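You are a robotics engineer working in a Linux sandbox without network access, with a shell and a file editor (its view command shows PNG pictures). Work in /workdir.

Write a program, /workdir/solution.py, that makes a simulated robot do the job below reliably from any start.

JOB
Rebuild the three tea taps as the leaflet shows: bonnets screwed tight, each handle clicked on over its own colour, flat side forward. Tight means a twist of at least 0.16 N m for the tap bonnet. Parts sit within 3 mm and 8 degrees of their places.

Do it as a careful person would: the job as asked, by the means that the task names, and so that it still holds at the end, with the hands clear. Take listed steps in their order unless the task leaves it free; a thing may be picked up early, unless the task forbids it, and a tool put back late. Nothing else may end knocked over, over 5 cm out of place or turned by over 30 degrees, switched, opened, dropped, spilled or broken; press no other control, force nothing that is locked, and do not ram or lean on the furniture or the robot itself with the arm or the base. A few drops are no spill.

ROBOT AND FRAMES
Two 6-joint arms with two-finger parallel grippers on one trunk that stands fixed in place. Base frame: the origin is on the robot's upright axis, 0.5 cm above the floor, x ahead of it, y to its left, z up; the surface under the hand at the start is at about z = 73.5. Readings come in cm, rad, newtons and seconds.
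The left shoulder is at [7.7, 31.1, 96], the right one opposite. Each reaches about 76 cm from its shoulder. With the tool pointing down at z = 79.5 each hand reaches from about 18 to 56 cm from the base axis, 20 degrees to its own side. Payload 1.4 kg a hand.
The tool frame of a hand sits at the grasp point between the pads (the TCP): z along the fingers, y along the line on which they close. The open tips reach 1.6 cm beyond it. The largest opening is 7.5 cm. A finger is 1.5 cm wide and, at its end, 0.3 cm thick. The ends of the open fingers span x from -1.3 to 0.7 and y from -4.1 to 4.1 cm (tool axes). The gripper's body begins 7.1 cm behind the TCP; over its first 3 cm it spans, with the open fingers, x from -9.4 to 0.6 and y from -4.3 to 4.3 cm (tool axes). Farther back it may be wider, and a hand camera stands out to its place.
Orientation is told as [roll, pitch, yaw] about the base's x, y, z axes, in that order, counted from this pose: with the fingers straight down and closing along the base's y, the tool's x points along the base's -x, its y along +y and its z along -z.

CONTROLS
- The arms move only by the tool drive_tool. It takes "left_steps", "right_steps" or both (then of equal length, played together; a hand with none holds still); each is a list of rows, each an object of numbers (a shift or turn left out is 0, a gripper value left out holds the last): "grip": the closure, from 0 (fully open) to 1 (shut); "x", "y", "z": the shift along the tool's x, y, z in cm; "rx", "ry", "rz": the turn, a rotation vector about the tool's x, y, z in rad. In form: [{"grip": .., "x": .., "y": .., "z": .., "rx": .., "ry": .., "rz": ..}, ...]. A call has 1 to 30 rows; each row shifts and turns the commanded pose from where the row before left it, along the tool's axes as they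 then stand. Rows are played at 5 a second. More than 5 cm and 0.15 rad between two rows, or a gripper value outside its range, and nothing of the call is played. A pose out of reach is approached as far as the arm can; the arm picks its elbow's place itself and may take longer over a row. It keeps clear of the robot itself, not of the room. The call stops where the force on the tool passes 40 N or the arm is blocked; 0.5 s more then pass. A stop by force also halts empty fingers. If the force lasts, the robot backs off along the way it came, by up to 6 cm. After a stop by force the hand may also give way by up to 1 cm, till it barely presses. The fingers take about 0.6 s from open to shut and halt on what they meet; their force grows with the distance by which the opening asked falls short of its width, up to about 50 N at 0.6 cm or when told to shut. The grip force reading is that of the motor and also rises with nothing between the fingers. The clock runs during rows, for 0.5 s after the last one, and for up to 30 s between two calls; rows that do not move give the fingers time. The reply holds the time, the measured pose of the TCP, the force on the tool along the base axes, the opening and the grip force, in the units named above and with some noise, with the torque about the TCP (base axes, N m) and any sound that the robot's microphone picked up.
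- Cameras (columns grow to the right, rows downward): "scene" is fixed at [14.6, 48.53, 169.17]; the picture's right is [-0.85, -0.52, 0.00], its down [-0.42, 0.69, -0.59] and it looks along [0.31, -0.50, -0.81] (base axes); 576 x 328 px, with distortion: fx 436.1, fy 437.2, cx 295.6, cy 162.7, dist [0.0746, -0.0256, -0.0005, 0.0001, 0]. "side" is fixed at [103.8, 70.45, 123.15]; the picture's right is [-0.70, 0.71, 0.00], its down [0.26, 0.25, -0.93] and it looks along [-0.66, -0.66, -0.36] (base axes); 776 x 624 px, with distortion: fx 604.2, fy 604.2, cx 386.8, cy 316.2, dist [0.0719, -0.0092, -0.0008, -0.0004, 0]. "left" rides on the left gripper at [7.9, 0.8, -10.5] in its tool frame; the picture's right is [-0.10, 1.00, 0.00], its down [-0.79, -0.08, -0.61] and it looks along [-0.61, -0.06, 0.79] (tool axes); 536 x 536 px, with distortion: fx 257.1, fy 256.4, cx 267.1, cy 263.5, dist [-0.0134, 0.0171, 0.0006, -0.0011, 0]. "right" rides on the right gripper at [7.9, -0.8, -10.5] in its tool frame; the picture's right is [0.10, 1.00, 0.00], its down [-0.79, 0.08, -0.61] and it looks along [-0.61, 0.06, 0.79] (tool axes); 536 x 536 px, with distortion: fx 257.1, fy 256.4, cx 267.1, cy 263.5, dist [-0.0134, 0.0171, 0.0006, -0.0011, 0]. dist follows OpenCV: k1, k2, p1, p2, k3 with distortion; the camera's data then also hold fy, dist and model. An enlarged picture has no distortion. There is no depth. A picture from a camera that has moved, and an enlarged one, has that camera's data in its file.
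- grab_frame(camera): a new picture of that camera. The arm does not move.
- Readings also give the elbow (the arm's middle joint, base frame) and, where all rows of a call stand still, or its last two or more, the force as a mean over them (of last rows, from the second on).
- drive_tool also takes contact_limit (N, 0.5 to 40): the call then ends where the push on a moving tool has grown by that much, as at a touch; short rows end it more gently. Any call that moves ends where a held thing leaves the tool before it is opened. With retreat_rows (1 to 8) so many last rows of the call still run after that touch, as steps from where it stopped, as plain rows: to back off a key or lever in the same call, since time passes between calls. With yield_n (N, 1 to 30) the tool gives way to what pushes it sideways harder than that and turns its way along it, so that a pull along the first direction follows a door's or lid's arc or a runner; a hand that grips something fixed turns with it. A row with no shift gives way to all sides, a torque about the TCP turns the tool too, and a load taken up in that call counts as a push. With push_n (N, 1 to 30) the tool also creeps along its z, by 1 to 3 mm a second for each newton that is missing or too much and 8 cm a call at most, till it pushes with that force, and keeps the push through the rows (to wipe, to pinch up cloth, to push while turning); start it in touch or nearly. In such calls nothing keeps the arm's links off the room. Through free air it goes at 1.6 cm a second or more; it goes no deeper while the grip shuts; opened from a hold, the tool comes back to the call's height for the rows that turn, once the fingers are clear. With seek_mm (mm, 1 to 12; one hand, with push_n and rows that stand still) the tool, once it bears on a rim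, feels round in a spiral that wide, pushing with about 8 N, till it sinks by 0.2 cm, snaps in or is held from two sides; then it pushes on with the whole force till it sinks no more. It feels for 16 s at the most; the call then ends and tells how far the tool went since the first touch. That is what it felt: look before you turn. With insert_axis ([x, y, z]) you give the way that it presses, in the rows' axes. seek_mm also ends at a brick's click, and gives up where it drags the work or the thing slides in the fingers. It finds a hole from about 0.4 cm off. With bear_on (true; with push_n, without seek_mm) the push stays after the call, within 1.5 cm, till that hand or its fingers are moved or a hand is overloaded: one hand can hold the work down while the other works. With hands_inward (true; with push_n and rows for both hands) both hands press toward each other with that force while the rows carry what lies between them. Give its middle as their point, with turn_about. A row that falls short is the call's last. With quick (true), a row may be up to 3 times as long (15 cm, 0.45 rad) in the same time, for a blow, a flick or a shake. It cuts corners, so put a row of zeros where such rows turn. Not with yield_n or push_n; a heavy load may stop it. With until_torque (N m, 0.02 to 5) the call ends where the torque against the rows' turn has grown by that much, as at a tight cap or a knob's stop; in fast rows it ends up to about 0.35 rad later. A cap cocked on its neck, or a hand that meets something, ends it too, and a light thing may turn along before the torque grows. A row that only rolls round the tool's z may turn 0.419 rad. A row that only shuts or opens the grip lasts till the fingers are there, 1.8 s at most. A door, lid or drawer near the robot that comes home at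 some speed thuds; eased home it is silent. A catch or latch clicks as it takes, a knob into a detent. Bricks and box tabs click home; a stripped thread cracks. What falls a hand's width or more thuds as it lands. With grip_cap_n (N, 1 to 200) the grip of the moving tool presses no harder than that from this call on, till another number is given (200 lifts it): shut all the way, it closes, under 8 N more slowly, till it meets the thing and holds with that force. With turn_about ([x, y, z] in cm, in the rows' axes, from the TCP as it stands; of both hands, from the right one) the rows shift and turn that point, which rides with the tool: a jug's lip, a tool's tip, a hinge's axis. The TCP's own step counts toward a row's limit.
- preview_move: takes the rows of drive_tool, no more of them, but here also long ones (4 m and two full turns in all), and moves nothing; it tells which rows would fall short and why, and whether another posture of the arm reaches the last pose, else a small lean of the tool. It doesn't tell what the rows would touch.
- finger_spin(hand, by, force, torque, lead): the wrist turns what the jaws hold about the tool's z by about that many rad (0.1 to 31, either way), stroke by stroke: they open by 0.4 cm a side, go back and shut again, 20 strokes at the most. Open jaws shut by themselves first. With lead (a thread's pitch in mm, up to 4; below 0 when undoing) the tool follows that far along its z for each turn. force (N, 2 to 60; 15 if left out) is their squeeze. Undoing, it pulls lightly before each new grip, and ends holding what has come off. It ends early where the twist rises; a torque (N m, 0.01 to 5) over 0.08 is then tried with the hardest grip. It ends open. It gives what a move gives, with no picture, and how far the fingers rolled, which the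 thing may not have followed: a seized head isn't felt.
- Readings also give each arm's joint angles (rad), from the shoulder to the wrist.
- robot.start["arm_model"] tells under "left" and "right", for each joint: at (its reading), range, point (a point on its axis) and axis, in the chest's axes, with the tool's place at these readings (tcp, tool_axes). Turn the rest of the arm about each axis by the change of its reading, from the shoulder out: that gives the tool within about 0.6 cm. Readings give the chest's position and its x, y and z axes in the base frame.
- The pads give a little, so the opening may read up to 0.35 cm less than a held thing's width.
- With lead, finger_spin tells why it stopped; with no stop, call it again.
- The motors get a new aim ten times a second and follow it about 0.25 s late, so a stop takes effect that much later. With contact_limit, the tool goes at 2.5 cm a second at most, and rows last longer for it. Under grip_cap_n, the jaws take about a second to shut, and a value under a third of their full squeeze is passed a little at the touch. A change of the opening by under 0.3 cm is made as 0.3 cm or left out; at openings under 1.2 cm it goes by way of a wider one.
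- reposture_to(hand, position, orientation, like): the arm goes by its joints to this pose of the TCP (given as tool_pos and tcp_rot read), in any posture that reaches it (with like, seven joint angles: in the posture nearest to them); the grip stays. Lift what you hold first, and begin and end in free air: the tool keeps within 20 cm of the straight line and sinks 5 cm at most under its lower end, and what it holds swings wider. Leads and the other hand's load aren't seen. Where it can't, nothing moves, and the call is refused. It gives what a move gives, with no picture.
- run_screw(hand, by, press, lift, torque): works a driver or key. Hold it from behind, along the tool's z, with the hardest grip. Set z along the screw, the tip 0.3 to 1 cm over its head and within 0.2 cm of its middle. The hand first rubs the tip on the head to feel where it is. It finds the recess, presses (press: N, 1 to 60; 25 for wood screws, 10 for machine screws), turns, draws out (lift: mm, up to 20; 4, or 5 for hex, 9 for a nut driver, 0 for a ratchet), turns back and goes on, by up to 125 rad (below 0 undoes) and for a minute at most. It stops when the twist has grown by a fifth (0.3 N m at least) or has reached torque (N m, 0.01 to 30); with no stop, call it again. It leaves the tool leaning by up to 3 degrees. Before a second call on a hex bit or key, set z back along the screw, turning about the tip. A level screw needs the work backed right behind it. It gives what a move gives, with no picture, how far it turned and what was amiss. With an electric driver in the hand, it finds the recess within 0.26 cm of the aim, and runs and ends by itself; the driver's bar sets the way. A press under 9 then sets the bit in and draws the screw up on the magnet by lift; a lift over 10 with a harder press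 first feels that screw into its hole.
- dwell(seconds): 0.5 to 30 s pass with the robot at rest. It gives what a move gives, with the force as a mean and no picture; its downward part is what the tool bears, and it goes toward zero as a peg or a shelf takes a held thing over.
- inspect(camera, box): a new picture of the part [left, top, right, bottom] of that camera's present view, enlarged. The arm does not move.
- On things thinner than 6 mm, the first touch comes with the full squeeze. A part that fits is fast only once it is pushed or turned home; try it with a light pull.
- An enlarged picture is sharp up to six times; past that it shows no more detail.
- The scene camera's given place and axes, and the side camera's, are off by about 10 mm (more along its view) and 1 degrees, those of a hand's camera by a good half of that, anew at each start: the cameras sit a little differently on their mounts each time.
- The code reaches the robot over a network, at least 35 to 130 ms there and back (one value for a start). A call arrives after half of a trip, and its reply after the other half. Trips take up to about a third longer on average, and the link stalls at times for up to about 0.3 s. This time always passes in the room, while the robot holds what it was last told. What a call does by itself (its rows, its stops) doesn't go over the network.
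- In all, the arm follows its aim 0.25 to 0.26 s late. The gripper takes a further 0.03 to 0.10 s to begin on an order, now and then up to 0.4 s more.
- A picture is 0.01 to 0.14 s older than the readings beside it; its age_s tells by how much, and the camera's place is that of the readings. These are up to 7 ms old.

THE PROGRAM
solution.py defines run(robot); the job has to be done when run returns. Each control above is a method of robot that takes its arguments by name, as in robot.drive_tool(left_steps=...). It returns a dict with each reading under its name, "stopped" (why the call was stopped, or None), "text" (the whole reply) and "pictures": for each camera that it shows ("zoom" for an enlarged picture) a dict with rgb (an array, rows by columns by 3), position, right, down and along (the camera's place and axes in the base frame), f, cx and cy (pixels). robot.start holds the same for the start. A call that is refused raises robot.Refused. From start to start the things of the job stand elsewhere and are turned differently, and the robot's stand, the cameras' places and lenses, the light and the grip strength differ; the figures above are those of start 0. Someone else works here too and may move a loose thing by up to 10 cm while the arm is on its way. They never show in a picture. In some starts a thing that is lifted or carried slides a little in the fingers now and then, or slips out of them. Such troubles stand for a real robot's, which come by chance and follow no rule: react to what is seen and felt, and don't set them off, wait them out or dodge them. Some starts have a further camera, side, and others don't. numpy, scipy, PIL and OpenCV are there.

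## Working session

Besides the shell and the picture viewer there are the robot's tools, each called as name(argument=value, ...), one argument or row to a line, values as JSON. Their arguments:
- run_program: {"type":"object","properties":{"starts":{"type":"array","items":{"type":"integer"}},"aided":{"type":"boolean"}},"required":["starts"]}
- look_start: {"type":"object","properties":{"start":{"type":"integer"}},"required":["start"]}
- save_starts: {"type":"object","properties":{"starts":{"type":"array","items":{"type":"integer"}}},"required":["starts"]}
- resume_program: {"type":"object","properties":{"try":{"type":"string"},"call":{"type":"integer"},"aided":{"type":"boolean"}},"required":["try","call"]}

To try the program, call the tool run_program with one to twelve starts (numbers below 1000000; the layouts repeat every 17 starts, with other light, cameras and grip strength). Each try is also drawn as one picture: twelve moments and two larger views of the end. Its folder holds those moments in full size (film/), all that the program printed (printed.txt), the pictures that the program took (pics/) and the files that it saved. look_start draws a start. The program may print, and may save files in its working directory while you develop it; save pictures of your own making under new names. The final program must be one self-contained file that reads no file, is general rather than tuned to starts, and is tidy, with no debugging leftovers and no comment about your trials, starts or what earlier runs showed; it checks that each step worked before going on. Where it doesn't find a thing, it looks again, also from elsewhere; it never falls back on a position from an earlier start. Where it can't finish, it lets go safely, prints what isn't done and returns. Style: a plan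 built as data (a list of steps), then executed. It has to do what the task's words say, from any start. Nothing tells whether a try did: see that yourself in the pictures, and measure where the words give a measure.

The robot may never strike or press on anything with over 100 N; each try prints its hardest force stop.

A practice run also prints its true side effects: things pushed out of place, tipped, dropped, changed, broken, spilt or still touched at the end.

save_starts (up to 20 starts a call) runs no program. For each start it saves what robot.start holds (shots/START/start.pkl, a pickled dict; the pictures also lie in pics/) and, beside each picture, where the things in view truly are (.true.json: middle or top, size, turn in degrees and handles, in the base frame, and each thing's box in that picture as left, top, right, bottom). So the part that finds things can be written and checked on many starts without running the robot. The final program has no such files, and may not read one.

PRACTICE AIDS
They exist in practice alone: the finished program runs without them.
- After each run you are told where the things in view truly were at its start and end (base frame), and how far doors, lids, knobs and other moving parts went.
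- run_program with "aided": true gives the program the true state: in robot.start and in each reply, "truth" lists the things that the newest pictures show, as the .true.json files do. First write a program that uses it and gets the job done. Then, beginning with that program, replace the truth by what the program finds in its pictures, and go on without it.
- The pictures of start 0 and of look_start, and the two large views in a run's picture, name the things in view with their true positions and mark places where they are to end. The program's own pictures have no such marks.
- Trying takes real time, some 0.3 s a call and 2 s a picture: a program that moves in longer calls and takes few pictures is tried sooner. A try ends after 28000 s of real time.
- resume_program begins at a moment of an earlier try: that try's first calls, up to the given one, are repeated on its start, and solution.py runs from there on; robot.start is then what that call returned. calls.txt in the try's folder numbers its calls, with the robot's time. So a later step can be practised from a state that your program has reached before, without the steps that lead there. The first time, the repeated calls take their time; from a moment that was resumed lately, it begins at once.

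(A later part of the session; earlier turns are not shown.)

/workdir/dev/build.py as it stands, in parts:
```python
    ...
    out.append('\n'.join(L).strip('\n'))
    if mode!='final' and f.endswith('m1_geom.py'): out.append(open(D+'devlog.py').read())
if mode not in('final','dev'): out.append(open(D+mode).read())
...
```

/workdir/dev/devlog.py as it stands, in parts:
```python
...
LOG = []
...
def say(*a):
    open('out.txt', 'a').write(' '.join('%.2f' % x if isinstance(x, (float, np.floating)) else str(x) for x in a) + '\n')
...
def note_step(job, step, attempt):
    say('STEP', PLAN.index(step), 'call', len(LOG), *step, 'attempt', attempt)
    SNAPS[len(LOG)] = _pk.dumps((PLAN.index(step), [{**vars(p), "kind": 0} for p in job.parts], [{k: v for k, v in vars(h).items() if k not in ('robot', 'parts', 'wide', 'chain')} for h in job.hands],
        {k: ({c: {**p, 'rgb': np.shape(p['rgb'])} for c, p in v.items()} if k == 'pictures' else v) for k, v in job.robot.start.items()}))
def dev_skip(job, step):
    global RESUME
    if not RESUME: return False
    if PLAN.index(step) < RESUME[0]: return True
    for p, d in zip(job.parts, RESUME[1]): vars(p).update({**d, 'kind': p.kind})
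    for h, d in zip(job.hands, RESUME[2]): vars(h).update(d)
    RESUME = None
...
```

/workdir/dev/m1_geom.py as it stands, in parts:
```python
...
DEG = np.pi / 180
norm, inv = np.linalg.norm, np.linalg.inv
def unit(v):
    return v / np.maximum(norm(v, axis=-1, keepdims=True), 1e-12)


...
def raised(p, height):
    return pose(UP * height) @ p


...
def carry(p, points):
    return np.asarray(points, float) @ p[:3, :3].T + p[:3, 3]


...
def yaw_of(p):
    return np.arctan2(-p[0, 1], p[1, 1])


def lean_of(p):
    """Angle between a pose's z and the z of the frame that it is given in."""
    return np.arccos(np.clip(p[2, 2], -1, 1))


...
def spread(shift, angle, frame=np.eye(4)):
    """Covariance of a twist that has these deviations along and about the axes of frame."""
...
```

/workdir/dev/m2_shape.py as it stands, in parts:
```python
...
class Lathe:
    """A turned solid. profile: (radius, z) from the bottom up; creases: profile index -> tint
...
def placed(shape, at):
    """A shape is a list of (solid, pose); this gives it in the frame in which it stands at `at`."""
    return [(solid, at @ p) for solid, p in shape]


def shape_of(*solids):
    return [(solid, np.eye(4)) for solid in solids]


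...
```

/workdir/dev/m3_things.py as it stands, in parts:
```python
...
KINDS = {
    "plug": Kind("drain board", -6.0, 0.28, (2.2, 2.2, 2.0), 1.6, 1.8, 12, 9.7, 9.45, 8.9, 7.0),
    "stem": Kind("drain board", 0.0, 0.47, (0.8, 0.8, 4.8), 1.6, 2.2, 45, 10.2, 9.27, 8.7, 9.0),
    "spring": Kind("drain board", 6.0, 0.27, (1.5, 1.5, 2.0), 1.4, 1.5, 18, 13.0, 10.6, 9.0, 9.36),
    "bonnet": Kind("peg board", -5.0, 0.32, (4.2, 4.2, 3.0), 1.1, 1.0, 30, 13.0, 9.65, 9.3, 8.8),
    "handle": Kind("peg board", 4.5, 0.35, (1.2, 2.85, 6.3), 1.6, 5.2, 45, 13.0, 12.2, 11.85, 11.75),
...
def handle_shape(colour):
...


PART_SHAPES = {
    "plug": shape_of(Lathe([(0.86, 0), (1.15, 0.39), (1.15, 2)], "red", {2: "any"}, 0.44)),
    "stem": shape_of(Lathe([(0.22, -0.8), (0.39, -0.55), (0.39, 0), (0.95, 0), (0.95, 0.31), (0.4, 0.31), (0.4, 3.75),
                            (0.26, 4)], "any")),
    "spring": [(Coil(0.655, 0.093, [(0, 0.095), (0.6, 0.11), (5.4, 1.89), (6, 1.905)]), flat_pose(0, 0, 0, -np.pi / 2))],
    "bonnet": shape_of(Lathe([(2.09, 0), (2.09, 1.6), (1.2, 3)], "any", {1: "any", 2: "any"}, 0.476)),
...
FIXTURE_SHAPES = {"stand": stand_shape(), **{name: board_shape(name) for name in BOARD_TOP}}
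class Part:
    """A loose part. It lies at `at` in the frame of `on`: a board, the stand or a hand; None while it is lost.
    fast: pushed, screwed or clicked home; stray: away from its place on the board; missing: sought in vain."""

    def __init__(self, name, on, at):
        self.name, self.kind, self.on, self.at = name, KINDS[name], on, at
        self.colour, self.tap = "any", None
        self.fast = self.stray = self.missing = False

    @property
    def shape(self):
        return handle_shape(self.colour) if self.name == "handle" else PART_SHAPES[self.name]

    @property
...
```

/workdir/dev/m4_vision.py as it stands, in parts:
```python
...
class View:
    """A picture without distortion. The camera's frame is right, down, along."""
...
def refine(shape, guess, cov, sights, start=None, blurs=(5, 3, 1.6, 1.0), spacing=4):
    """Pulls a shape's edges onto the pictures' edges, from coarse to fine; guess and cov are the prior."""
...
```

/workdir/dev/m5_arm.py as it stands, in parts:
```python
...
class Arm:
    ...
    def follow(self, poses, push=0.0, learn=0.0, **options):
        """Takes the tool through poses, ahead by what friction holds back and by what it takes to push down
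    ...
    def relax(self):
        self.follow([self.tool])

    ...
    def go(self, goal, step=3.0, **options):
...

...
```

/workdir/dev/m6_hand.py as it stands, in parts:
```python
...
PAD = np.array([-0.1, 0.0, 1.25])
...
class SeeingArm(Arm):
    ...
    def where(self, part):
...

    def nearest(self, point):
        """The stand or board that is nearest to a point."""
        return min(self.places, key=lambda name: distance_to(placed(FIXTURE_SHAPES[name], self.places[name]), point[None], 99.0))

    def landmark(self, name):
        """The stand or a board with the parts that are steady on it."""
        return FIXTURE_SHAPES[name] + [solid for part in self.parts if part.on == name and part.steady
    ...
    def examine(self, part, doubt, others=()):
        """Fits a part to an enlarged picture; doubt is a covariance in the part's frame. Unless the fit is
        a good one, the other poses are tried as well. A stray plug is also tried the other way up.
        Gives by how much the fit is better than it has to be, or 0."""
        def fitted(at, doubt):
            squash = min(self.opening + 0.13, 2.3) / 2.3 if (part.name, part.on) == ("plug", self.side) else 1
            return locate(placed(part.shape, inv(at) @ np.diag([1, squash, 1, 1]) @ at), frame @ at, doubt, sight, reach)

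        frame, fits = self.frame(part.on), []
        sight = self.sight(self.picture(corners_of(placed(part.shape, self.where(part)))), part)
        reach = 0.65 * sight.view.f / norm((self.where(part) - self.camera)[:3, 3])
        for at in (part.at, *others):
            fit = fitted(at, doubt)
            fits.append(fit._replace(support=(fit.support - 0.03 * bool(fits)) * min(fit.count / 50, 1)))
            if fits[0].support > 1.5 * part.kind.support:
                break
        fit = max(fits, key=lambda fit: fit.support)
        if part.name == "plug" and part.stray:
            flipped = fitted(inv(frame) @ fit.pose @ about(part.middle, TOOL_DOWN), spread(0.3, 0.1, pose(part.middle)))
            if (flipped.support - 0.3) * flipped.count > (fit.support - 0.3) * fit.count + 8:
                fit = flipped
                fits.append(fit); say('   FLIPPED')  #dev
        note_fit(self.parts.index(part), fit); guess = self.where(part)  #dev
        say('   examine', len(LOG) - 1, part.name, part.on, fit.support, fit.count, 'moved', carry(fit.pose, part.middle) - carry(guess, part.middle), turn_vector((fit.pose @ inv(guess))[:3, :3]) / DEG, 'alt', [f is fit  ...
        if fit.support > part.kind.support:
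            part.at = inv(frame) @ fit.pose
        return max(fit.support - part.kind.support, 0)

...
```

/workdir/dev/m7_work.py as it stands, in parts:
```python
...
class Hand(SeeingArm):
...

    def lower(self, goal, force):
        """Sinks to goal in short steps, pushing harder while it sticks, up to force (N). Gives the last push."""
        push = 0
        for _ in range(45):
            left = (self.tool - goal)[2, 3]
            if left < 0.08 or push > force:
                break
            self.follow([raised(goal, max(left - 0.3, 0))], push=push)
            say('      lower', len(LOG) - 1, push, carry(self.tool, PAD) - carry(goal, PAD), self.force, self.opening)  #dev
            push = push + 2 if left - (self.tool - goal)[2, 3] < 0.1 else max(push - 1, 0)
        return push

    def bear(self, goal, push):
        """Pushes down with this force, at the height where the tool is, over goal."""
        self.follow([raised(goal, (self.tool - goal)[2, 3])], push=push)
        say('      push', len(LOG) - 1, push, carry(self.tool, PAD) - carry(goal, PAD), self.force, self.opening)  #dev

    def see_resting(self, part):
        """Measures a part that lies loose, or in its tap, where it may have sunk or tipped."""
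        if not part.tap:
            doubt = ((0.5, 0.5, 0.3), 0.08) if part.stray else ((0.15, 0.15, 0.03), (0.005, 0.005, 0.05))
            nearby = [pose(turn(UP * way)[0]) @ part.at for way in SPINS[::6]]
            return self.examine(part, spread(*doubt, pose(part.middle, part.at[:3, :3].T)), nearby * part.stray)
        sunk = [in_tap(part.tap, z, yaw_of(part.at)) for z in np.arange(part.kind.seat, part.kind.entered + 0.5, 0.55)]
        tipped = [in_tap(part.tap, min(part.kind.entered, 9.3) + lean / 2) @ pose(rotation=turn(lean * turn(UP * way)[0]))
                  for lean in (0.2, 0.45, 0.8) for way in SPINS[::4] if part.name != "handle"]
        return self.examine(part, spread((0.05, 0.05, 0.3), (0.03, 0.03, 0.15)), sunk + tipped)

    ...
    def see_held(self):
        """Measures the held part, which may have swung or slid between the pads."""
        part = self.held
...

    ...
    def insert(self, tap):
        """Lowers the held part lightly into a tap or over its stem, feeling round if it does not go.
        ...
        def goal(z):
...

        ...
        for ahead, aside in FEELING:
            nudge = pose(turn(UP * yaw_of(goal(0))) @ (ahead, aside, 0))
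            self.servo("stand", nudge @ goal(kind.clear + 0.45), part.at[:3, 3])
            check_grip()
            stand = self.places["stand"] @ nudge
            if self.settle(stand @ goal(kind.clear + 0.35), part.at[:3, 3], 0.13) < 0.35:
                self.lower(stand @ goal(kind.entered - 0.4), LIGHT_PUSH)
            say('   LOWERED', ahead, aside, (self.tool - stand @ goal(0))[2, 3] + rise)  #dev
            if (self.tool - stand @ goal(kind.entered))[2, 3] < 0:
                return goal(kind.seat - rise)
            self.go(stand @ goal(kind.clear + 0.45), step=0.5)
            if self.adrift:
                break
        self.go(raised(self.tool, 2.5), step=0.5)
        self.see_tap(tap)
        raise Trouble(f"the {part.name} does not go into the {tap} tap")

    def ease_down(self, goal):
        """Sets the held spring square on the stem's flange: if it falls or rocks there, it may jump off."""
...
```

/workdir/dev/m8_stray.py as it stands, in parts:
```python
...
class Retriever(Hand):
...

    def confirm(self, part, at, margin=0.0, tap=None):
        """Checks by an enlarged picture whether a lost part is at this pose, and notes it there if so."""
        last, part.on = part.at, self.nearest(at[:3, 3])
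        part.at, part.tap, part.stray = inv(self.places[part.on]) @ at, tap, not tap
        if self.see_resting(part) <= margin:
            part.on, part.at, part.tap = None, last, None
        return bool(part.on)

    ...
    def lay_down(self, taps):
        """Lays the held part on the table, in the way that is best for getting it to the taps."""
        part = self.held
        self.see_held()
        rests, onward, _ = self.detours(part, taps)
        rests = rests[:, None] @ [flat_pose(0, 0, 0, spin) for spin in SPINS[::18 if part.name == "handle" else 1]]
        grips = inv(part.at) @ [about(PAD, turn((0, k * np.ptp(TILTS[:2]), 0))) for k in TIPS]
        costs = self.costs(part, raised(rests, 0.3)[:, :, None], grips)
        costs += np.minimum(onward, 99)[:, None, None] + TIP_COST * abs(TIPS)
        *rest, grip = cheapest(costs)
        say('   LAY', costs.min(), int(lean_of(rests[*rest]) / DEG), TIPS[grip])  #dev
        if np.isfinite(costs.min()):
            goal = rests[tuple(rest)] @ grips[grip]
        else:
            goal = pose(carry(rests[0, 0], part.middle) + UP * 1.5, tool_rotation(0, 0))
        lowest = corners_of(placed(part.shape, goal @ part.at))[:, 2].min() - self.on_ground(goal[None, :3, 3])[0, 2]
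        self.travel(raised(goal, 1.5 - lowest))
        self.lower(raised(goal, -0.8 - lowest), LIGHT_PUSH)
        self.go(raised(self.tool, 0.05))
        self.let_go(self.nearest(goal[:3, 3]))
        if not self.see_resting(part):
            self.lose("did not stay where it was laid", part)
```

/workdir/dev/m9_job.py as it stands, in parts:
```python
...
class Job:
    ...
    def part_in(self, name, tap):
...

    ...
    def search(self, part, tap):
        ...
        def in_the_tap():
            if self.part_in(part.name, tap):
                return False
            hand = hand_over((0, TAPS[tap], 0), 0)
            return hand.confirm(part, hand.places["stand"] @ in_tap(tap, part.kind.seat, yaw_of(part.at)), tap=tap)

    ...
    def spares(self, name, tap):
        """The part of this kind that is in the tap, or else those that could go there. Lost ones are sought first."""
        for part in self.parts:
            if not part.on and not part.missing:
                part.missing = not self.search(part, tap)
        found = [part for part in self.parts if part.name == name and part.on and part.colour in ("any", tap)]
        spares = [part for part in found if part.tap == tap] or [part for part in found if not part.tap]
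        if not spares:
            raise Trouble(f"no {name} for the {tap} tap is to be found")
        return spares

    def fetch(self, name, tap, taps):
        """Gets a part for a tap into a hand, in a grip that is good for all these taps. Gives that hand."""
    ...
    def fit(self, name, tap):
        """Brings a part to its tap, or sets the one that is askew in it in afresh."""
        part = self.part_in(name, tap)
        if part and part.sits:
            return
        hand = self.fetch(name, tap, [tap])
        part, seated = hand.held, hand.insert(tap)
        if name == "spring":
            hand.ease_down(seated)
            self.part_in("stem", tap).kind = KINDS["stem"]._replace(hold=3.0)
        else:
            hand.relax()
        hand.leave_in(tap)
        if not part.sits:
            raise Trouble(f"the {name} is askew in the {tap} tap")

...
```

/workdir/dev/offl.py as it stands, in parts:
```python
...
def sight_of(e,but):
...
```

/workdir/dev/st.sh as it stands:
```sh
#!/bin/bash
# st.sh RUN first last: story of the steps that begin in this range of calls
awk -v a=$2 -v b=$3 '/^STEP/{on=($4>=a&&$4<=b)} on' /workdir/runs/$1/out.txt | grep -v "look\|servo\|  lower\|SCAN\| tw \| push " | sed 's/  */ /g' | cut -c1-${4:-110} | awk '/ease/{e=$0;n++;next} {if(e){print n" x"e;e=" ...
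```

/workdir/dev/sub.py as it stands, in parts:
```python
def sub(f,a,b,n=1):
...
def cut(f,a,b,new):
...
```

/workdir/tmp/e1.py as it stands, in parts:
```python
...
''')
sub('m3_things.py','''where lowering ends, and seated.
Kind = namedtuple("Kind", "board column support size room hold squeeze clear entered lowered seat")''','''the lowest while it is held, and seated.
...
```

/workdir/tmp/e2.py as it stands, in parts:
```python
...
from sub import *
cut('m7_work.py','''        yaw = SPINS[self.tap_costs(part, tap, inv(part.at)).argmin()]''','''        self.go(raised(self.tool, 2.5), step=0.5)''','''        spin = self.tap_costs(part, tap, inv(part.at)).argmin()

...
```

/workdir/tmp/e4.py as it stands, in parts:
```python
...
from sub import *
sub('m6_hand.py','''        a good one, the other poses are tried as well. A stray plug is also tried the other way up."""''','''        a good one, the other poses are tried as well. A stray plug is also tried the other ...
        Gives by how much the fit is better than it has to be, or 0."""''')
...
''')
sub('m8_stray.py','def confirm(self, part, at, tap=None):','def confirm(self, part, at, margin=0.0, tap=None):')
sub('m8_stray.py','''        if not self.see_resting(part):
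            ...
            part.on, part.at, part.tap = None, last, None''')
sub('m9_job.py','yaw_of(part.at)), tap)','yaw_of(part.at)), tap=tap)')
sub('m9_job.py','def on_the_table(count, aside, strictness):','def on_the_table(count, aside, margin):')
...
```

View /workdir/tmp/a.png

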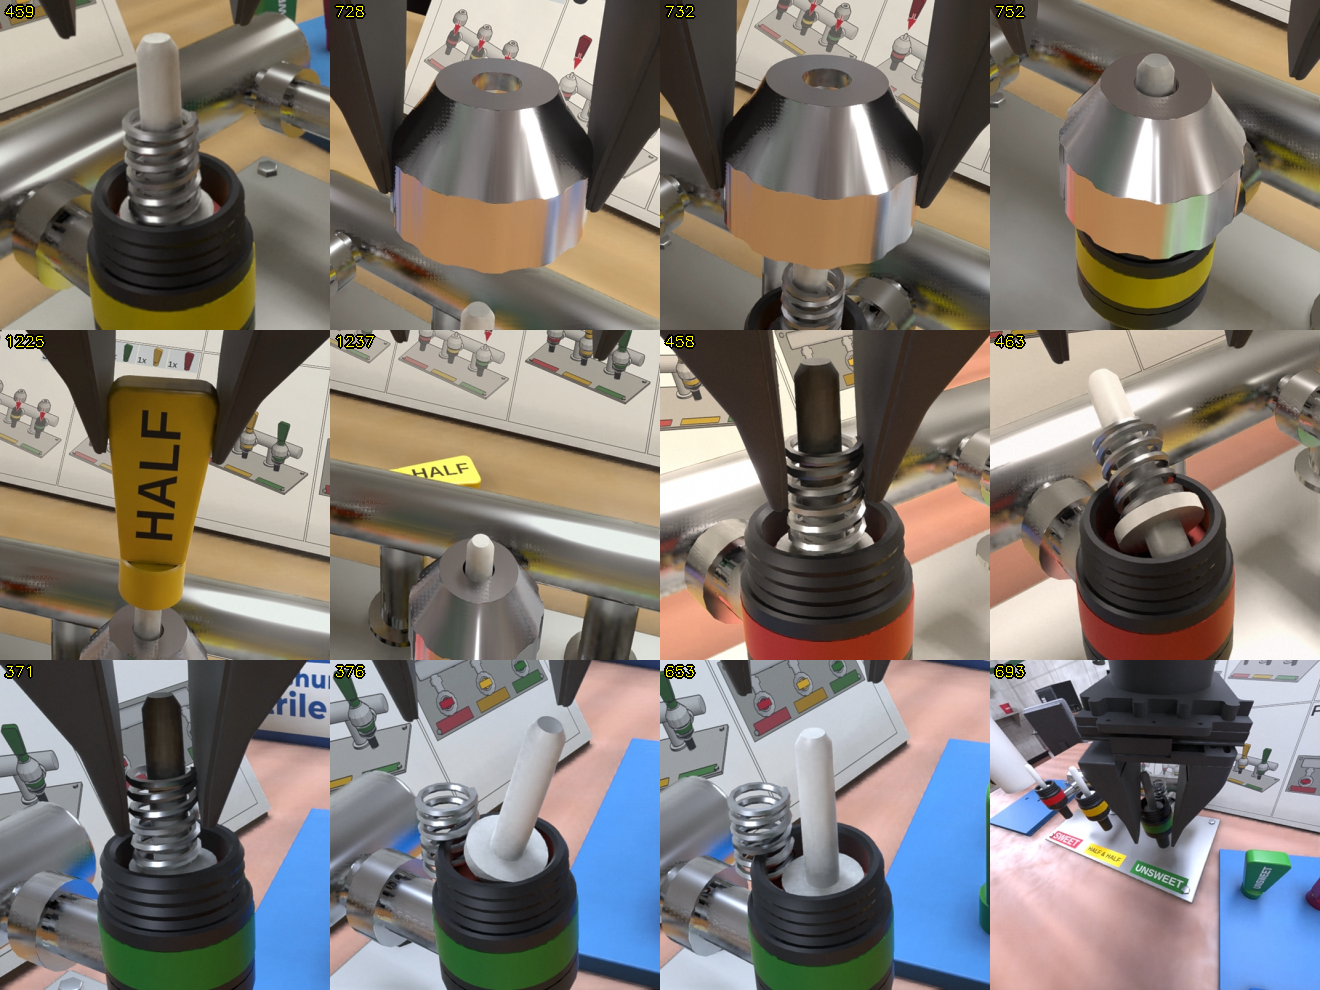

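```bash
cd /workdir && cat dev/x5.py dev/fling.py; python3 dev/fling.py '01[789]*' | tail -60 | cut -c1-200
```

```text
PLAN[:] = [s for s in PLAN if s.action == 'survey'] + [Step(a, p, t) for t in reversed(TAPS) for a, p in (('fit', 'plug'), ('seat', 'plug'), ('fit', 'stem'), ('cycle', 'spring'))]
ATTEMPTS = 2
def dev_lost(*a): pass
def tr(name, spot):
    e = LOG[-1]
    T = [t for t in e.get('truth') or e.get('r', {}).get('truth') or [] if name in t['name'] and norm(spot - t['centre']) < 4]
    return T[0] if T else None
def cycle(self, name, tap):
    hand = self.fetch(self.spares(name, tap), [tap]); part = hand.held
    goal = hand.insert(tap)
    spot = carry(hand.places['stand'], (0, TAPS[tap], 10.5))
    for n in range(16):
        hand.ease_down(goal)
        a0, b0 = tr('stem', spot), tr('spring', spot)
        at = inv(hand.places['stand']) @ hand.where(part)
        hand.grip(3.1)
        part.on, part.at, part.tap = 'stand', at, tap
        hand.picture()
        a, b = tr('stem', spot), tr('spring', spot)
        ok = a and b and a['tilt'] < 12
        say('CYC', '%.1f/t%d' % (b0['centre'][2] - a0['centre'][2] + .33, a0['tilt']) + ('' if ok else '!!'), at[:3, 3])
        if not ok or n == 15: break
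        part.at = flat_pose(*at[:2, 3], 9.3, yaw_of(at))
        hand.grip(0, 18)
        part.on, part.at, part.tap = hand.side, inv(hand.tool) @ hand.where(part), None
        part.at[1, 3] -= carry(part.at, UP * part.kind.hold)[1]
        part.at = about(PAD, align(part.at[:3, 2], unit(part.at[:3, 2] * (1, 0, 1)))) @ part.at
        goal = in_tap(tap, 9.3, yaw_of(inv(hand.places['stand']) @ hand.where(part))) @ inv(part.at)
        hand.go(raised(hand.tool, 0.6), step=0.3)
    hand.go(raised(hand.tool, 5), step=0.5)
Job.cycle = cycle
import sys;sys.path.insert(0,'/workdir/dev')
from v import *
import collections
C=collections.defaultdict(lambda:[0,0])
for d in sorted(glob.glob('/workdir/runs/'+sys.argv[1])):
    L=log(d.split('/')[-1])
    def tr(e,n,spot):
        T=[t for t in (e.get('truth') or e.get('r',{}).get('truth') or []) if n in t['name'] and norm(spot-t['centre'])<4.5]
        return T[0] if T else None
    prev=None;pw=0
    for i,e in enumerate(L):
        if e['kind']!='move': continue
        w=e['r'][e['side']+'_grip_width']
        if prev is not None and prev['side']==e['side'] and 1.35<pw<1.56 and w>1.58:
            pad=carry(prev['read']@prev['skew'],(-.1,0,1.25))
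            a,b=tr(prev,'stem',pad),tr(prev,'spring',pad)
            if a and b:
                x,y=tr(e,'stem',pad),tr(e,'spring',pad);dz=b['centre'][2]-a['centre'][2]+.3
                c=C[int(np.digitize(dz,[.15,.35,.65])),min(b['tilt'],3),int(np.digitize(a['tilt'],[.5,1.5]))];c[0]+=not(x and y and x['tilt']<12);c[1]+=1
        prev,pw=e,w
for dz in range(4): print(['<=.1','.2-.3','.4-.6','>.6'][dz],' | '.join('spring t%d: '%t+' '.join('%d/%d'%tuple(C[dz,t,s]) for s in range(3)) for t in range(4)))
<=.1 spring t0: 0/22 0/2 0/0 | spring t1: 0/17 0/7 0/0 | spring t2: 0/0 1/1 1/1 | spring t3: 1/4 1/2 1/2
.2-.3 spring t0: 0/2 0/2 0/1 | spring t1: 0/6 0/0 0/1 | spring t2: 1/2 0/0 0/0 | spring t3: 0/2 0/0 0/0
.4-.6 spring t0: 0/8 0/3 1/10 | spring t1: 0/3 0/2 1/11 | spring t2: 0/0 0/0 0/0 | spring t3: 0/0 0/0 2/3
>.6 spring t0: 1/11 0/2 1/3 | spring t1: 0/3 0/1 0/1 | spring t2: 1/1 0/0 1/1 | spring t3: 0/0 0/0 1/3
```

```bash
cd /workdir && cat > dev/lat.py <<'EOF'
import glob,re,collections,sys,numpy as np
R=collections.defaultdict(list);M=collections.defaultdict(list)
for d in sorted(glob.glob('/workdir/runs/'+sys.argv[1])):
    cur=[]
    for l in open(d+'/out.txt'):
        w=l.replace('[',' ').replace(']',' ').split()
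        if w[0]=='STEP': part=w[4]+w[5];cur=[]
        if w[0]=='lower': cur.append([float(x) for x in w[2:6]])
        if w[0]=='LOWERED' and cur:
            c=np.array(cur);cur=[]
            for k,r in enumerate(c): R[part,'first' if k==0 else 'push' if r[0] else 'free'].append(np.hypot(r[1],r[2]))
            e=c[c[:,3]<1.4]
            if len(e): M[part].append(np.hypot(e[:,1],e[:,2]).max())
for k in sorted(R): print(k,len(R[k]),np.percentile(R[k],[50,90,99]).round(2))
for k in M: print(k,len(M[k]),np.percentile(M[k],[10,50,75,90,97,100]).round(2))
EOF
python3 dev/lat.py '02[236]*'; cat dev/lag.py | head -50
```

```text
('clickhandle', 'first') 2 [0.08 0.13 0.13]
('clickhandle', 'free') 8 [0.06 0.14 0.17]
('fitbonnet', 'first') 88 [0.09 0.17 0.27]
('fitbonnet', 'free') 754 [0.07 0.15 0.25]
('fitbonnet', 'push') 331 [0.2  0.5  0.73]
('fithandle', 'first') 99 [0.1  0.18 0.24]
('fithandle', 'free') 292 [0.08 0.15 0.2 ]
('fithandle', 'push') 245 [0.11 0.19 0.34]
('fitplug', 'first') 90 [0.09 0.18 0.24]
('fitplug', 'free') 222 [0.08 0.15 0.24]
('fitplug', 'push') 226 [0.07 0.19 0.31]
('fitspring', 'first') 100 [0.1  0.2  0.26]
('fitspring', 'free') 529 [0.07 0.14 0.25]
('fitspring', 'push') 280 [0.34 0.52 0.71]
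('fitstem', 'first') 90 [0.1  0.19 0.27]
('fitstem', 'free') 306 [0.06 0.14 0.21]
('fitstem', 'push') 215 [0.1  0.26 0.44]
('seatplug', 'first') 111 [0.08 0.17 0.28]
('seatplug', 'free') 388 [0.06 0.12 0.2 ]
('seatplug', 'push') 237 [0.11 0.36 0.65]
fitplug 90 [0.08 0.15 0.19 0.26 0.31 0.36]
seatplug 111 [0.09 0.18 0.28 0.5  0.64 0.77]
fitstem 90 [0.1  0.17 0.25 0.35 0.42 0.49]
fitspring 96 [0.14 0.39 0.49 0.54 0.66 0.71]
fitbonnet 88 [0.09 0.28 0.43 0.51 0.63 0.84]
fithandle 92 [0.09 0.15 0.18 0.22 0.33 0.49]
clickhandle 2 [0.05 0.11 0.14 0.16 0.17 0.17]
import sys;sys.path.insert(0,'/workdir/dev')
from offl import *
import m5_arm as A
import re
D=[]
for d in sorted(glob.glob('/workdir/runs/'+sys.argv[1])):
    L=log(d.split('/')[-1]);st=pickle.loads(pickle.load(open(d+'/snaps.pkl','rb'))[0])[3]
    busy=set()
    for l in open(d+'/out.txt'):
        w=l.split()
        if w and w[0] in('lower','tw','push','wig'): busy|={int(w[1]),int(w[1])+1}
    for side in('left','right'):
        C=A.Chain(st,side);M=[(i,e) for i,e in enumerate(L) if e['kind']=='move' and e['side']==side]
        q=np.array([e['q'] for i,e in M]);qa=C.solve(np.array([e['aim'] for i,e in M]))[0];sag=np.array([e['sag'] for i,e in M])
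        ok=np.array([i not in busy for i,e in M])[1:];dq=np.diff(q,axis=0)*1e3;e=(qa-q)[1:]*1e3
        if ok.sum()<60: continue
        D.append((d,side,q,qa,sag,ok,[i for i,e in M]))
        o=[]
        for j in range(6):
            p,m=e[ok&(dq[:,j]>1.5),j],e[ok&(dq[:,j]<-1.5),j]
            o.append('%4.1f/%5.1f(%.1f)'%((np.median(p)-np.median(m))/2,(np.median(p)+np.median(m))/2,(p.std()+m.std())/2))
        print(d[-7:],side[0],ok.sum(),' '.join(o))
pickle.dump(D,open('/workdir/tmp/lag.pkl','wb'))
```

```bash
cd /workdir && for d in runs/02[36]*; do echo -n "${d: -3}: "; awk '/^STEP/{s=$5$6; if(s=="clickhandle")printf " | "} /EASIEST/&&s~/handle/{printf "%s%s/%s/%s ",substr($2,1,1),$4,$5,$6} /askew/&&!/TROUBLE/{printf "%d° ",$2} /snap/{printf "S"} /pop/{printf "P"}' $d/out.txt; echo; done | cut -c1-230
```

```text
117: r43/0/0.58  | l28/0/0.38 21° 0° Sr38/0/0.35  | r38/0/0.45 10° 0° Sr38/0/0.21  | r28/0/0.19 11° 0° S
118: r48/0/0.67  | l28/0/0.39 21° 0° Sr38/0/0.38  | r38/0/0.50 9° 0° 0° Sr28/0/0.17  | r28/0/0.21 9° 0° S
119: r43/0/0.61  | l33/0/0.50 21° 0° Sr38/0/0.42  | r33/0/0.39 10° 0° Sr28/0/0.15  | r23/0/0.15 9° 0° S
120: r38/0/0.56  | r48/0/0.68  | r48/0/0.68  | r48/0/0.68  | r48/0/0.68  | r48/0/0.68  | r48/0/0.68 r28/0/0.32  | r33/0/0.31 19° 0° Sr23/0/0.11  | r23/0/0.11 8° 0° S
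121: r38/0/0.46  | l38/0/0.62 18° 1° 0° Sr33/0/0.24  | r33/0/0.31 9° 0° Sr33/0/0.15  | r23/0/0.10 9° 0° S
122: r48/0/0.85 l28/0/0.37  | l23/0/0.19 -10° 0° 0° Sr38/0/0.52  | l38/-90/0.46 19° 0°  | l33/0/0.62 l33/0/0.49 -9° 0° 0°  | l33/0/0.53 0° 0° 0°  | l33/0/0.53 0° 0°  | l33/0/0.53 0° 0°  | l33/0/0.52 0° 0° r48/0/0.52  | r33/0/0.31 
123: r48/0/0.79  | l23/0/0.36 23° 1° 0° Sr43/0/0.47  | l28/0/0.52 9° 0° Sr33/0/0.26  | r33/0/0.29 10° 0° S
124: r38/0/0.57  | l23/0/0.36 20° 0° Sr28/0/0.30  | r28/0/0.40 11° 0° Sr23/0/0.14  | r23/0/0.16 10° 0° S
125: r38/0/0.67  | l23/0/0.44 26° 0° 0° Sr28/0/0.36  | r33/0/0.49 10° 0° Sr23/0/0.18  | r23/0/0.21 9° 0° S
126: r48/0/0.71  | l33/-90/0.43 22° 0° Sr43/0/0.41  | r43/0/0.54 9° 0° Sr33/0/0.23 r-42/-180/2.43 r68/0/1.56  | r33/0/0.22 11° 0° S
127: r43/0/0.60  | l23/0/0.44 22° 0° Sr38/0/0.40  | r33/0/0.44 10° 0° Sr38/0/0.22  | r23/0/0.19 10° 0° S
128: r43/0/0.64  | l28/0/0.42 22° 0° Sr33/0/0.34  | r33/0/0.47 10° 0° Sr33/0/0.19  | r28/0/0.20 11° 0° S
200: r33/0/0.29  | r33/0/0.34 11° 0° Sr28/0/0.12  | r28/0/0.13 9° 0° S
201: r48/0/0.71  | l33/-90/0.38 29° 0° Sr43/0/0.42  | r43/0/0.57 9° 0° Sr33/0/0.26  | r38/0/0.27 11° 0° S
202: r43/0/0.57  | l28/0/0.38 20° 0° Sr38/0/0.35  | r38/0/0.45 9° 0° Sr38/0/0.21  | r28/0/0.18 10° 0° 0° 0° S
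203: r48/0/0.66  | l28/0/0.36 22° 0° Sr38/0/0.39  | r38/0/0.49 9° 0° Sr28/0/0.17  | r28/0/0.21 10° 0° S
204: r43/0/0.61  | l33/0/0.49 19° 0° Sr38/0/0.52  | r33/0/0.40 8° 0° Sr28/0/0.16  | r28/0/0.15 9° 0° S
205: r38/0/0.55  | l38/0/0.63 19° 1° Sr28/0/0.34  | r33/0/0.32 12° 0° Sr23/0/0.11  | r23/0/0.10 9° 0° S
206: r38/0/0.45  | r43/0/0.60 20° 0° Sr33/0/0.26 l-177/-180/inf r188/-140/3.47 l-177/-180/inf r188/-140/3.48 l-177/-180/inf r188/-140/3.45 l-177/-180/inf r188/-140/3.47 l-177/-180/inf r188/-140/3.45 r33/0/0.15  | r23/0/0.10 10° 0°
207: r48/0/0.78  | l38/-90/0.46 20° 0° Sr33/0/0.32  | r33/0/0.31 9° 0° S
208: r48/0/0.80  | l23/0/0.36 24° 1° Sr38/0/0.48  | l38/-90/0.56 17° -1° S
209: r38/0/0.59  | l23/0/0.37  | l28/0/0.47  | l28/-90/0.49 l18/0/0.35 22° 0° 0° Sr33/0/0.33  | r28/0/0.40 9° 0° Sr23/0/0.15  | r23/0/0.16 10° 0° S
210: r38/0/0.64  | l33/-90/0.44 27° 0° 0° Sr33/0/0.38  | r33/0/0.47 14° 0° Sr23/0/0.19  | r23/0/0.21 9° 0° S
211: r48/0/0.71  | l28/0/0.37 17° 0° Sr38/0/0.40  | r43/0/0.50 20° 0° Sr33/0/0.22  | r33/0/0.24 9° 0° S
```

```bash
cd /workdir && awk '/^STEP 21/,/TROUBLE/' runs/026_start206/out.txt | head -30 | tail -19| cut -c1-130; grep -h -A1 "LOWERED.* 11\.[5-9]" runs/02[236]*/out.txt | grep LOWERED | awk '{print $4}' | sort | uniq -c | awk '{printf "%s:%s ",$2,$1}'; sed -n 1230,1238p runs/026_start206/calls.txt | cut -c1-200
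```

```text
   look 1224 stand 0.56 581 shift [-0.03  0.01  0.02] [-0.04 -0.02  0.06]
   servo miss [-0.03 -0.04 -0.  ]
   examine 1225 handle right 0.57 287 moved [-0.  0.  0.] [ 0.03 -0.07  0.31] alt 0 
      lower 1226 0 [0.07 0.03 1.53] [ 1.1  0.9 -1. ] 2.78
      lower 1227 0 [0.04 0.04 1.44] [3.2 2.  0.3] 2.78
      lower 1228 2 [-0.2  -0.09  1.22] [ 1.2 -0.1  1.1] 2.69
      lower 1229 1 [-0.25 -0.11  0.55] [0.2 0.5 0.7] 2.69
      lower 1230 0 [0.01 0.03 0.35] [ 0.1  0.7 -0.1] 2.69
      lower 1231 0 [-0.07 -0.02 -0.11] [ 2.3  1.6 -0.6] 2.69
   LOWERED 0 0 11.70
   look 1233 stand 0.58 639 shift [ 0.03  0.05 -0.01] [-0.04 -0.05 -0.03]
   !! 1234 1528.50 None thud
   look 1236 stand 0.56 531 shift [-0.04 -0.01  0.04] [-0.01  0.03  0.14]
   examine 1237 handle stand 0.11 278 moved [-0.07 -0.19 -0.28] [  1.52  -1.43 -10.62] alt 0 
TROUBLE 1237 the handle did not stay in the yellow tap
STEP 21 call 1238 fit handle yellow attempt 1
   SEARCH handle [-0.26 -0.15 11.68]
   look 1245 stand 0.56 544 shift [-0.18  0.04  0.5 ] [-0.21  0.61 -0.33]
   examine 1246 handle stand 0.10 272 moved [-0.11  0.01 -0.21] [  0.24  -1.75 -13.3 ] alt 0 
11.66:1 11.68:1 11.70:1 11.73:1 11.74:1 11.80:3 11.81:4 11.82:1 11.83:9 11.84:7 11.85:9 11.86:8 11.87:8 11.88:6 11.89:8 11.90:5 11.91:7 11.92:7 11.93:5 1230 1523.9 s drive_tool
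1231 1524.8 s drive_tool
1232 1525.6 s drive_tool
1233 1526.7 s drive_tool
1234 1527.0 s inspect
1235 1528.5 s drive_tool
1236 1530.3 s drive_tool
1237 1530.5 s inspect
1238 1531.1 s inspect
```

```bash
cd /workdir && cat > tmp/e5.py <<'EOF'
import sys;sys.path.insert(0,'/workdir/dev')
from sub import *
cut('m7_work.py','''    def lower(self''','''    def bear(self''','''    def lower(self, goal, force):
        """Sinks to goal in short steps. Where it sticks, it aims lower, and only then pushes ever harder, up to
        force (N): in free air a push would throw the tool aside. Gives the last push."""
        lead = push = 0
        for _ in range(50):
            left = (self.tool - goal)[2, 3]
            if left < 0.08 or push > force:
                break
            self.follow([raised(goal, max(left - 0.3, 0) - lead)], push=push)
            say('      lower', len(LOG) - 1, push, carry(self.tool, PAD) - carry(goal, PAD), self.force, self.opening, lead)  #dev
            if left - (self.tool - goal)[2, 3] > 0.1:
                lead, push = 0, max(push - 1, 0)
            elif push or lead > 0.3:
                lead, push = 0, push + 2
            else:
                lead += 0.2
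        return push

''')
sub('m7_work.py','''            if (self.tool - stand @ goal(kind.entered))[2, 3] < 0:
                return goal(kind.seat - rise)
''','''            self.see_held()
            at = inv(stand) @ self.where(part)
            if at[2, 3] < kind.entered + rise and lean_of(at) < 7 * DEG:
                return goal(kind.seat - rise)
''')
sub('m7_work.py','''            self.go(stand @ goal(kind.clear + 0.45), step=0.5)
''','''            self.go(raised(self.tool, kind.clear + rise + 0.45 - at[2, 3]), step=0.5)
''')
sub('m7_work.py','''if part.name != "handle"]
        return''','''if part.name not in ("handle", "spring")]
        return''')
sub('m6_hand.py','''            fit = fitted(at, doubt)
''','''            tipped = lean_of(frame @ at) if part.tap else 0
            fit = fitted(at, doubt + spread(0.5 * tipped, 0.3 * tipped))
''')
sub('m3_things.py','''fast: pushed, screwed or clicked home; stray: away from its place on the board; missing: sought in vain."""''','''fast: pushed, screwed or clicked home; stray: away from its place on the board; missing: sought in vain;
    sprung: a stem that may have a spring on it."""''')
sub('m3_things.py','''        self.name, self.kind, self.on, self.at = name, KINDS[name], on, at
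        self.colour, self.tap = "any", None
        self.fast = self.stray = self.missing = False

    @property
    def shape(self):
        return handle_shape(self.colour) if self.name == "handle" else PART_SHAPES[self.name]
''','''        self.name, self.on, self.at, self.colour, self.tap = name, on, at, "any", None
        self.fast = self.stray = self.missing = self.sprung = False

    @property
    def kind(self):
        return KINDS[self.name]._replace(hold=3.0) if self.sprung else KINDS[self.name]

    @property
    def shape(self):
        return handle_shape(self.colour) if self.name == "handle" else PART_SHAPES[self.name] + SPRING_ROOM * self.sprung
''')
sub('m3_things.py','''}


FIXTURE_SHAPES''','''}
SPRING_ROOM = shape_of(Lathe([(0.8, 0.31), (0.8, 2.35)], None))
FIXTURE_SHAPES''')
sub('m9_job.py','''            if not part.on and not part.missing:''','''            if part.name == name and not part.on and not part.missing:''')
cut('m9_job.py','''        part = self.part_in(name, tap)
        if part and part.sits:''','''        else:
            hand.relax()''','''        if self.spares(name, tap)[0].sits:
            return
        hand = self.fetch(name, tap, [tap])
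        self.part_in("stem", tap).sprung = True if name == "spring" else None
        part, seated = hand.held, hand.insert(tap)
        if name == "spring":
            hand.ease_down(seated)
''')
sub('m9_job.py','''        self.part_in("stem", tap).sprung = True if name == "spring" else None
''','')
sub('m9_job.py','''            hand.ease_down(seated)
''','''            self.part_in("stem", tap).sprung = True
            hand.ease_down(seated)
''')
sub('m9_job.py','yaw_of(part.at)), tap=tap)','yaw_of(part.at)), 0.06, tap)')
sub('m8_stray.py','margin=0.0, tap','margin, tap')
sub('devlog.py','[{**vars(p), "kind": 0} for p in job.parts]','[dict(vars(p)) for p in job.parts]')
sub('devlog.py',"vars(p).update({**d, 'kind': p.kind})","vars(p).update(d)")
EOF
python3 tmp/e5.py; sed -n '/def spares/,/def fetch/p' dev/m9_job.py; python3 dev/v.py 026_start209 1449 1463 1475 400 414 670 696 026_start200 445 -h 330 -c 4;  dev/st.sh 026_start209 1400 1500 | grep -v "closed\|askew"
```

```text
    def spares(self, name, tap):
        """The part of this kind that is in the tap, or else those that could go there. Lost ones are sought first."""
        for part in self.parts:
            if part.name == name and not part.on and not part.missing:
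                part.missing = not self.search(part, tap)
        found = [part for part in self.parts if part.name == name and part.on and part.colour in ("any", tap)]
        spares = [part for part in found if part.tap == tap] or [part for part in found if not part.tap]
        if not spares:
            raise Trouble(f"no {name} for the {tap} tap is to be found")
        return spares

    def fetch(self, name, tap, taps):
STEP 20 call 1444 click handle red attempt 0
 EASIEST left 13 23 0 0.37
 examine 1449 handle stand 0.32 305 moved [ 0.06 -0.01 -0.12] [-0.56 1.37 -0.77] alt 0 
TROUBLE 1449 the handle is not where it was
STEP 20 call 1450 click handle red attempt 1
 SEARCH handle [ 0.08 9.55 11.89]
 examine 1458 handle stand 0.53 324 moved [-0.13 0.01 0.3 ] [-0.21 -1.23 -1.05] alt 0 
 EASIEST left 13 28 0 0.47
 examine 1463 handle stand 0.35 338 moved [ 0.06 -0. -0.07] [ 0.06 -0.27 -0.62] alt 0 
TROUBLE 1463 the handle is not where it was
STEP 20 call 1464 click handle red attempt 2
 SEARCH handle [-0.07 9.5 12.06]
 examine 1472 handle stand 0.53 287 moved [-0. -0. 0.08] [0.08 1.61 1.18] alt 0 
 EASIEST left 13 28 -90 0.49
 examine 1478 handle stand 0.51 331 moved [-0.08 0.1 0.36] [ 0.38 -1.68 -1.26] alt 0 
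 examine 1487 handle left 0.51 214 moved [ 0.02 -0.08 -0.19] [-0.1 0.57 -0.68] alt 0 
 examine 1494 handle left 0.52 214 moved [ 0.02 -0.12 -0.18] [-1.18 -0.92 -1.31] alt 0 
 LOWERED 0 0 11.81
 examine 1508 handle stand 0.54 329 moved [-0.11 0.18 0.12] [-0.76 -0.79 0.39] alt 0 
 NOW [-0.06 -0.01 11.96] 1 20
 EASIEST left 13 18 0 0.35
 examine 1513 handle stand 0.43 309 moved [ 0.13 -0.03 -0.16] [0.67 1.62 1.74] alt 0 
 examine 1522 handle left 0.32 255 moved [-0.01 0.07 0.07] [ 1.35 0.02 -0.94] alt 0 
 examine 1525 handle left 0.50 264 moved [0.06 0.06 0.07] [ 1.86 -1.07 0.06] alt 0 
 examine 1528 handle left 0.48 255 moved [-0.01 -0. 0.03] [-0.27 -0.75 -0.95] alt 0 
 !! 1535 2016.20 None snap
 examine 1542 handle stand 0.53 310 moved [-0.04 0.01 -0.01] [0.12 0.52 0.32] alt 0 
 NOW [ 0.05 -0.01 11.72] 0 0
```

View /workdir/tmp/a.png

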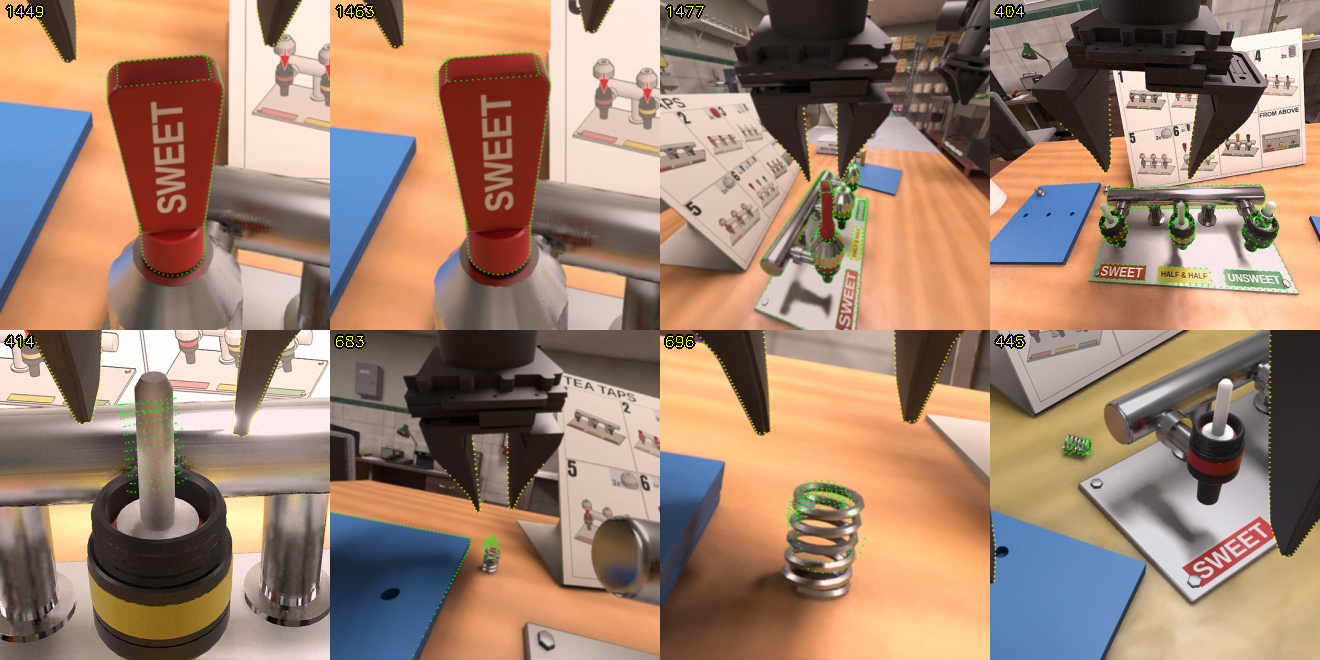

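```bash
cd /workdir && cat > tmp/p2.py <<'EOF'
import sys;sys.path.insert(0,'/workdir/dev')
from offl import *
import collections,m4_vision as V
old=V.View.strength
def new(self, pixels, normals, tints):
        gx, gy, rgb = (cv2.remap(image, pixels.astype(np.float32), None, cv2.INTER_LINEAR) for image in (*self.slopes, self.smooth))
        nx, ny = normals[:, 0, None, None], normals[:, 1, None, None]
        across = gx * nx + gy * ny
        size, sideways = norm(across, axis=2) + 1e-6, norm(gy * nx - gx * ny, axis=2)
        fading = -np.einsum("ijk,ik->ij", unit(across / (rgb + 10)), unit(tints))
        sense = np.where(tints.any(1)[:, None], np.clip(fading * 5 + 0.3, 0, 1), 1)
        straight = np.clip(1.5 - 2 * sideways / size, 0, 1)
        return size, sense * straight * size ** 2 / (size ** 2 + 25) * (0.7 + 0.3 * size / (size + 25))
R=collections.defaultdict(list)
for d in sorted(glob.glob('/workdir/runs/'+sys.argv[1])):
  for i,e in enumerate(log(d.split('/')[-1])):
    if e['kind']!='pic' or not e['fits']: continue
    k,W,s0=e['fits'][0]
    if not isinstance(k,int) and i%12: continue
    s,P,fr=sight_of(e,k)
    if isinstance(k,int):
        p=P[k];sh=p.shape
        if p.name not in('plug','handle'): continue
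        key=(p.name,p.colour,'scan' if 'scan' in e else 'held' if p.on==e['side'] else p.on)
        if key[::2]==('plug','held'): sh=placed(sh,inv(p.at)@np.diag([1,min(e['w']+.13,2.3)/2.3,1,1])@p.at)
    else: sh=FIXTURE_SHAPES[k];key=(k,)
    o=[]
    for f in(old,new):
        V.View.strength=f;o.append(refine(sh,W,spread(.02,.003),[s],blurs=(.8,)).support)
    R[key].append(o)
for k in sorted(R): a=np.array(R[k]);print(*k,len(a),'old',np.percentile(a[:,0],[0,10,50]).round(2),'new',np.percentile(a[:,1],[0,10,50]).round(2),'worst change %.2f'%(a[:,1]-a[:,0]).min())
EOF
OMP_NUM_THREADS=1 python3 tmp/p2.py '026*'
```

```text
drain board 36 old [0.55 0.62 0.76] new [0.54 0.62 0.75] worst change -0.13
handle green held 46 old [0.36 0.42 0.48] new [0.39 0.45 0.5 ] worst change -0.03
handle green peg board 11 old [0.48 0.49 0.59] new [0.55 0.56 0.61] worst change 0.01
handle green stand 33 old [0.51 0.52 0.56] new [0.53 0.56 0.6 ] worst change -0.01
handle red held 44 old [0.32 0.43 0.54] new [0.49 0.51 0.56] worst change -0.04
handle red peg board 10 old [0.56 0.57 0.59] new [0.63 0.67 0.7 ] worst change 0.01
handle red stand 36 old [0.33 0.5  0.58] new [0.4  0.5  0.61] worst change -0.04
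handle yellow held 46 old [0.51 0.53 0.58] new [0.49 0.54 0.6 ] worst change -0.11
handle yellow peg board 12 old [0.54 0.55 0.61] new [0.59 0.6  0.63] worst change -0.02
handle yellow scan 6 old [0.53 0.54 0.56] new [0.54 0.54 0.56] worst change -0.00
handle yellow stand 51 old [0.01 0.1  0.58] new [0.01 0.09 0.57] worst change -0.06
peg board 19 old [0.58 0.61 0.66] new [0.58 0.6  0.66] worst change -0.11
plug any drain board 40 old [0.05 0.56 0.62] new [0.06 0.57 0.62] worst change -0.06
plug any held 75 old [0.34 0.41 0.51] new [0.33 0.39 0.5 ] worst change -0.12
plug any scan 1 old [0.81 0.81 0.81] new [0.81 0.81 0.81] worst change 0.00
plug any stand 37 old [0.23 0.52 0.6 ] new [0.26 0.36 0.54] worst change -0.41
stand 149 old [0.29 0.44 0.56] new [0.29 0.44 0.56] worst change -0.00
```

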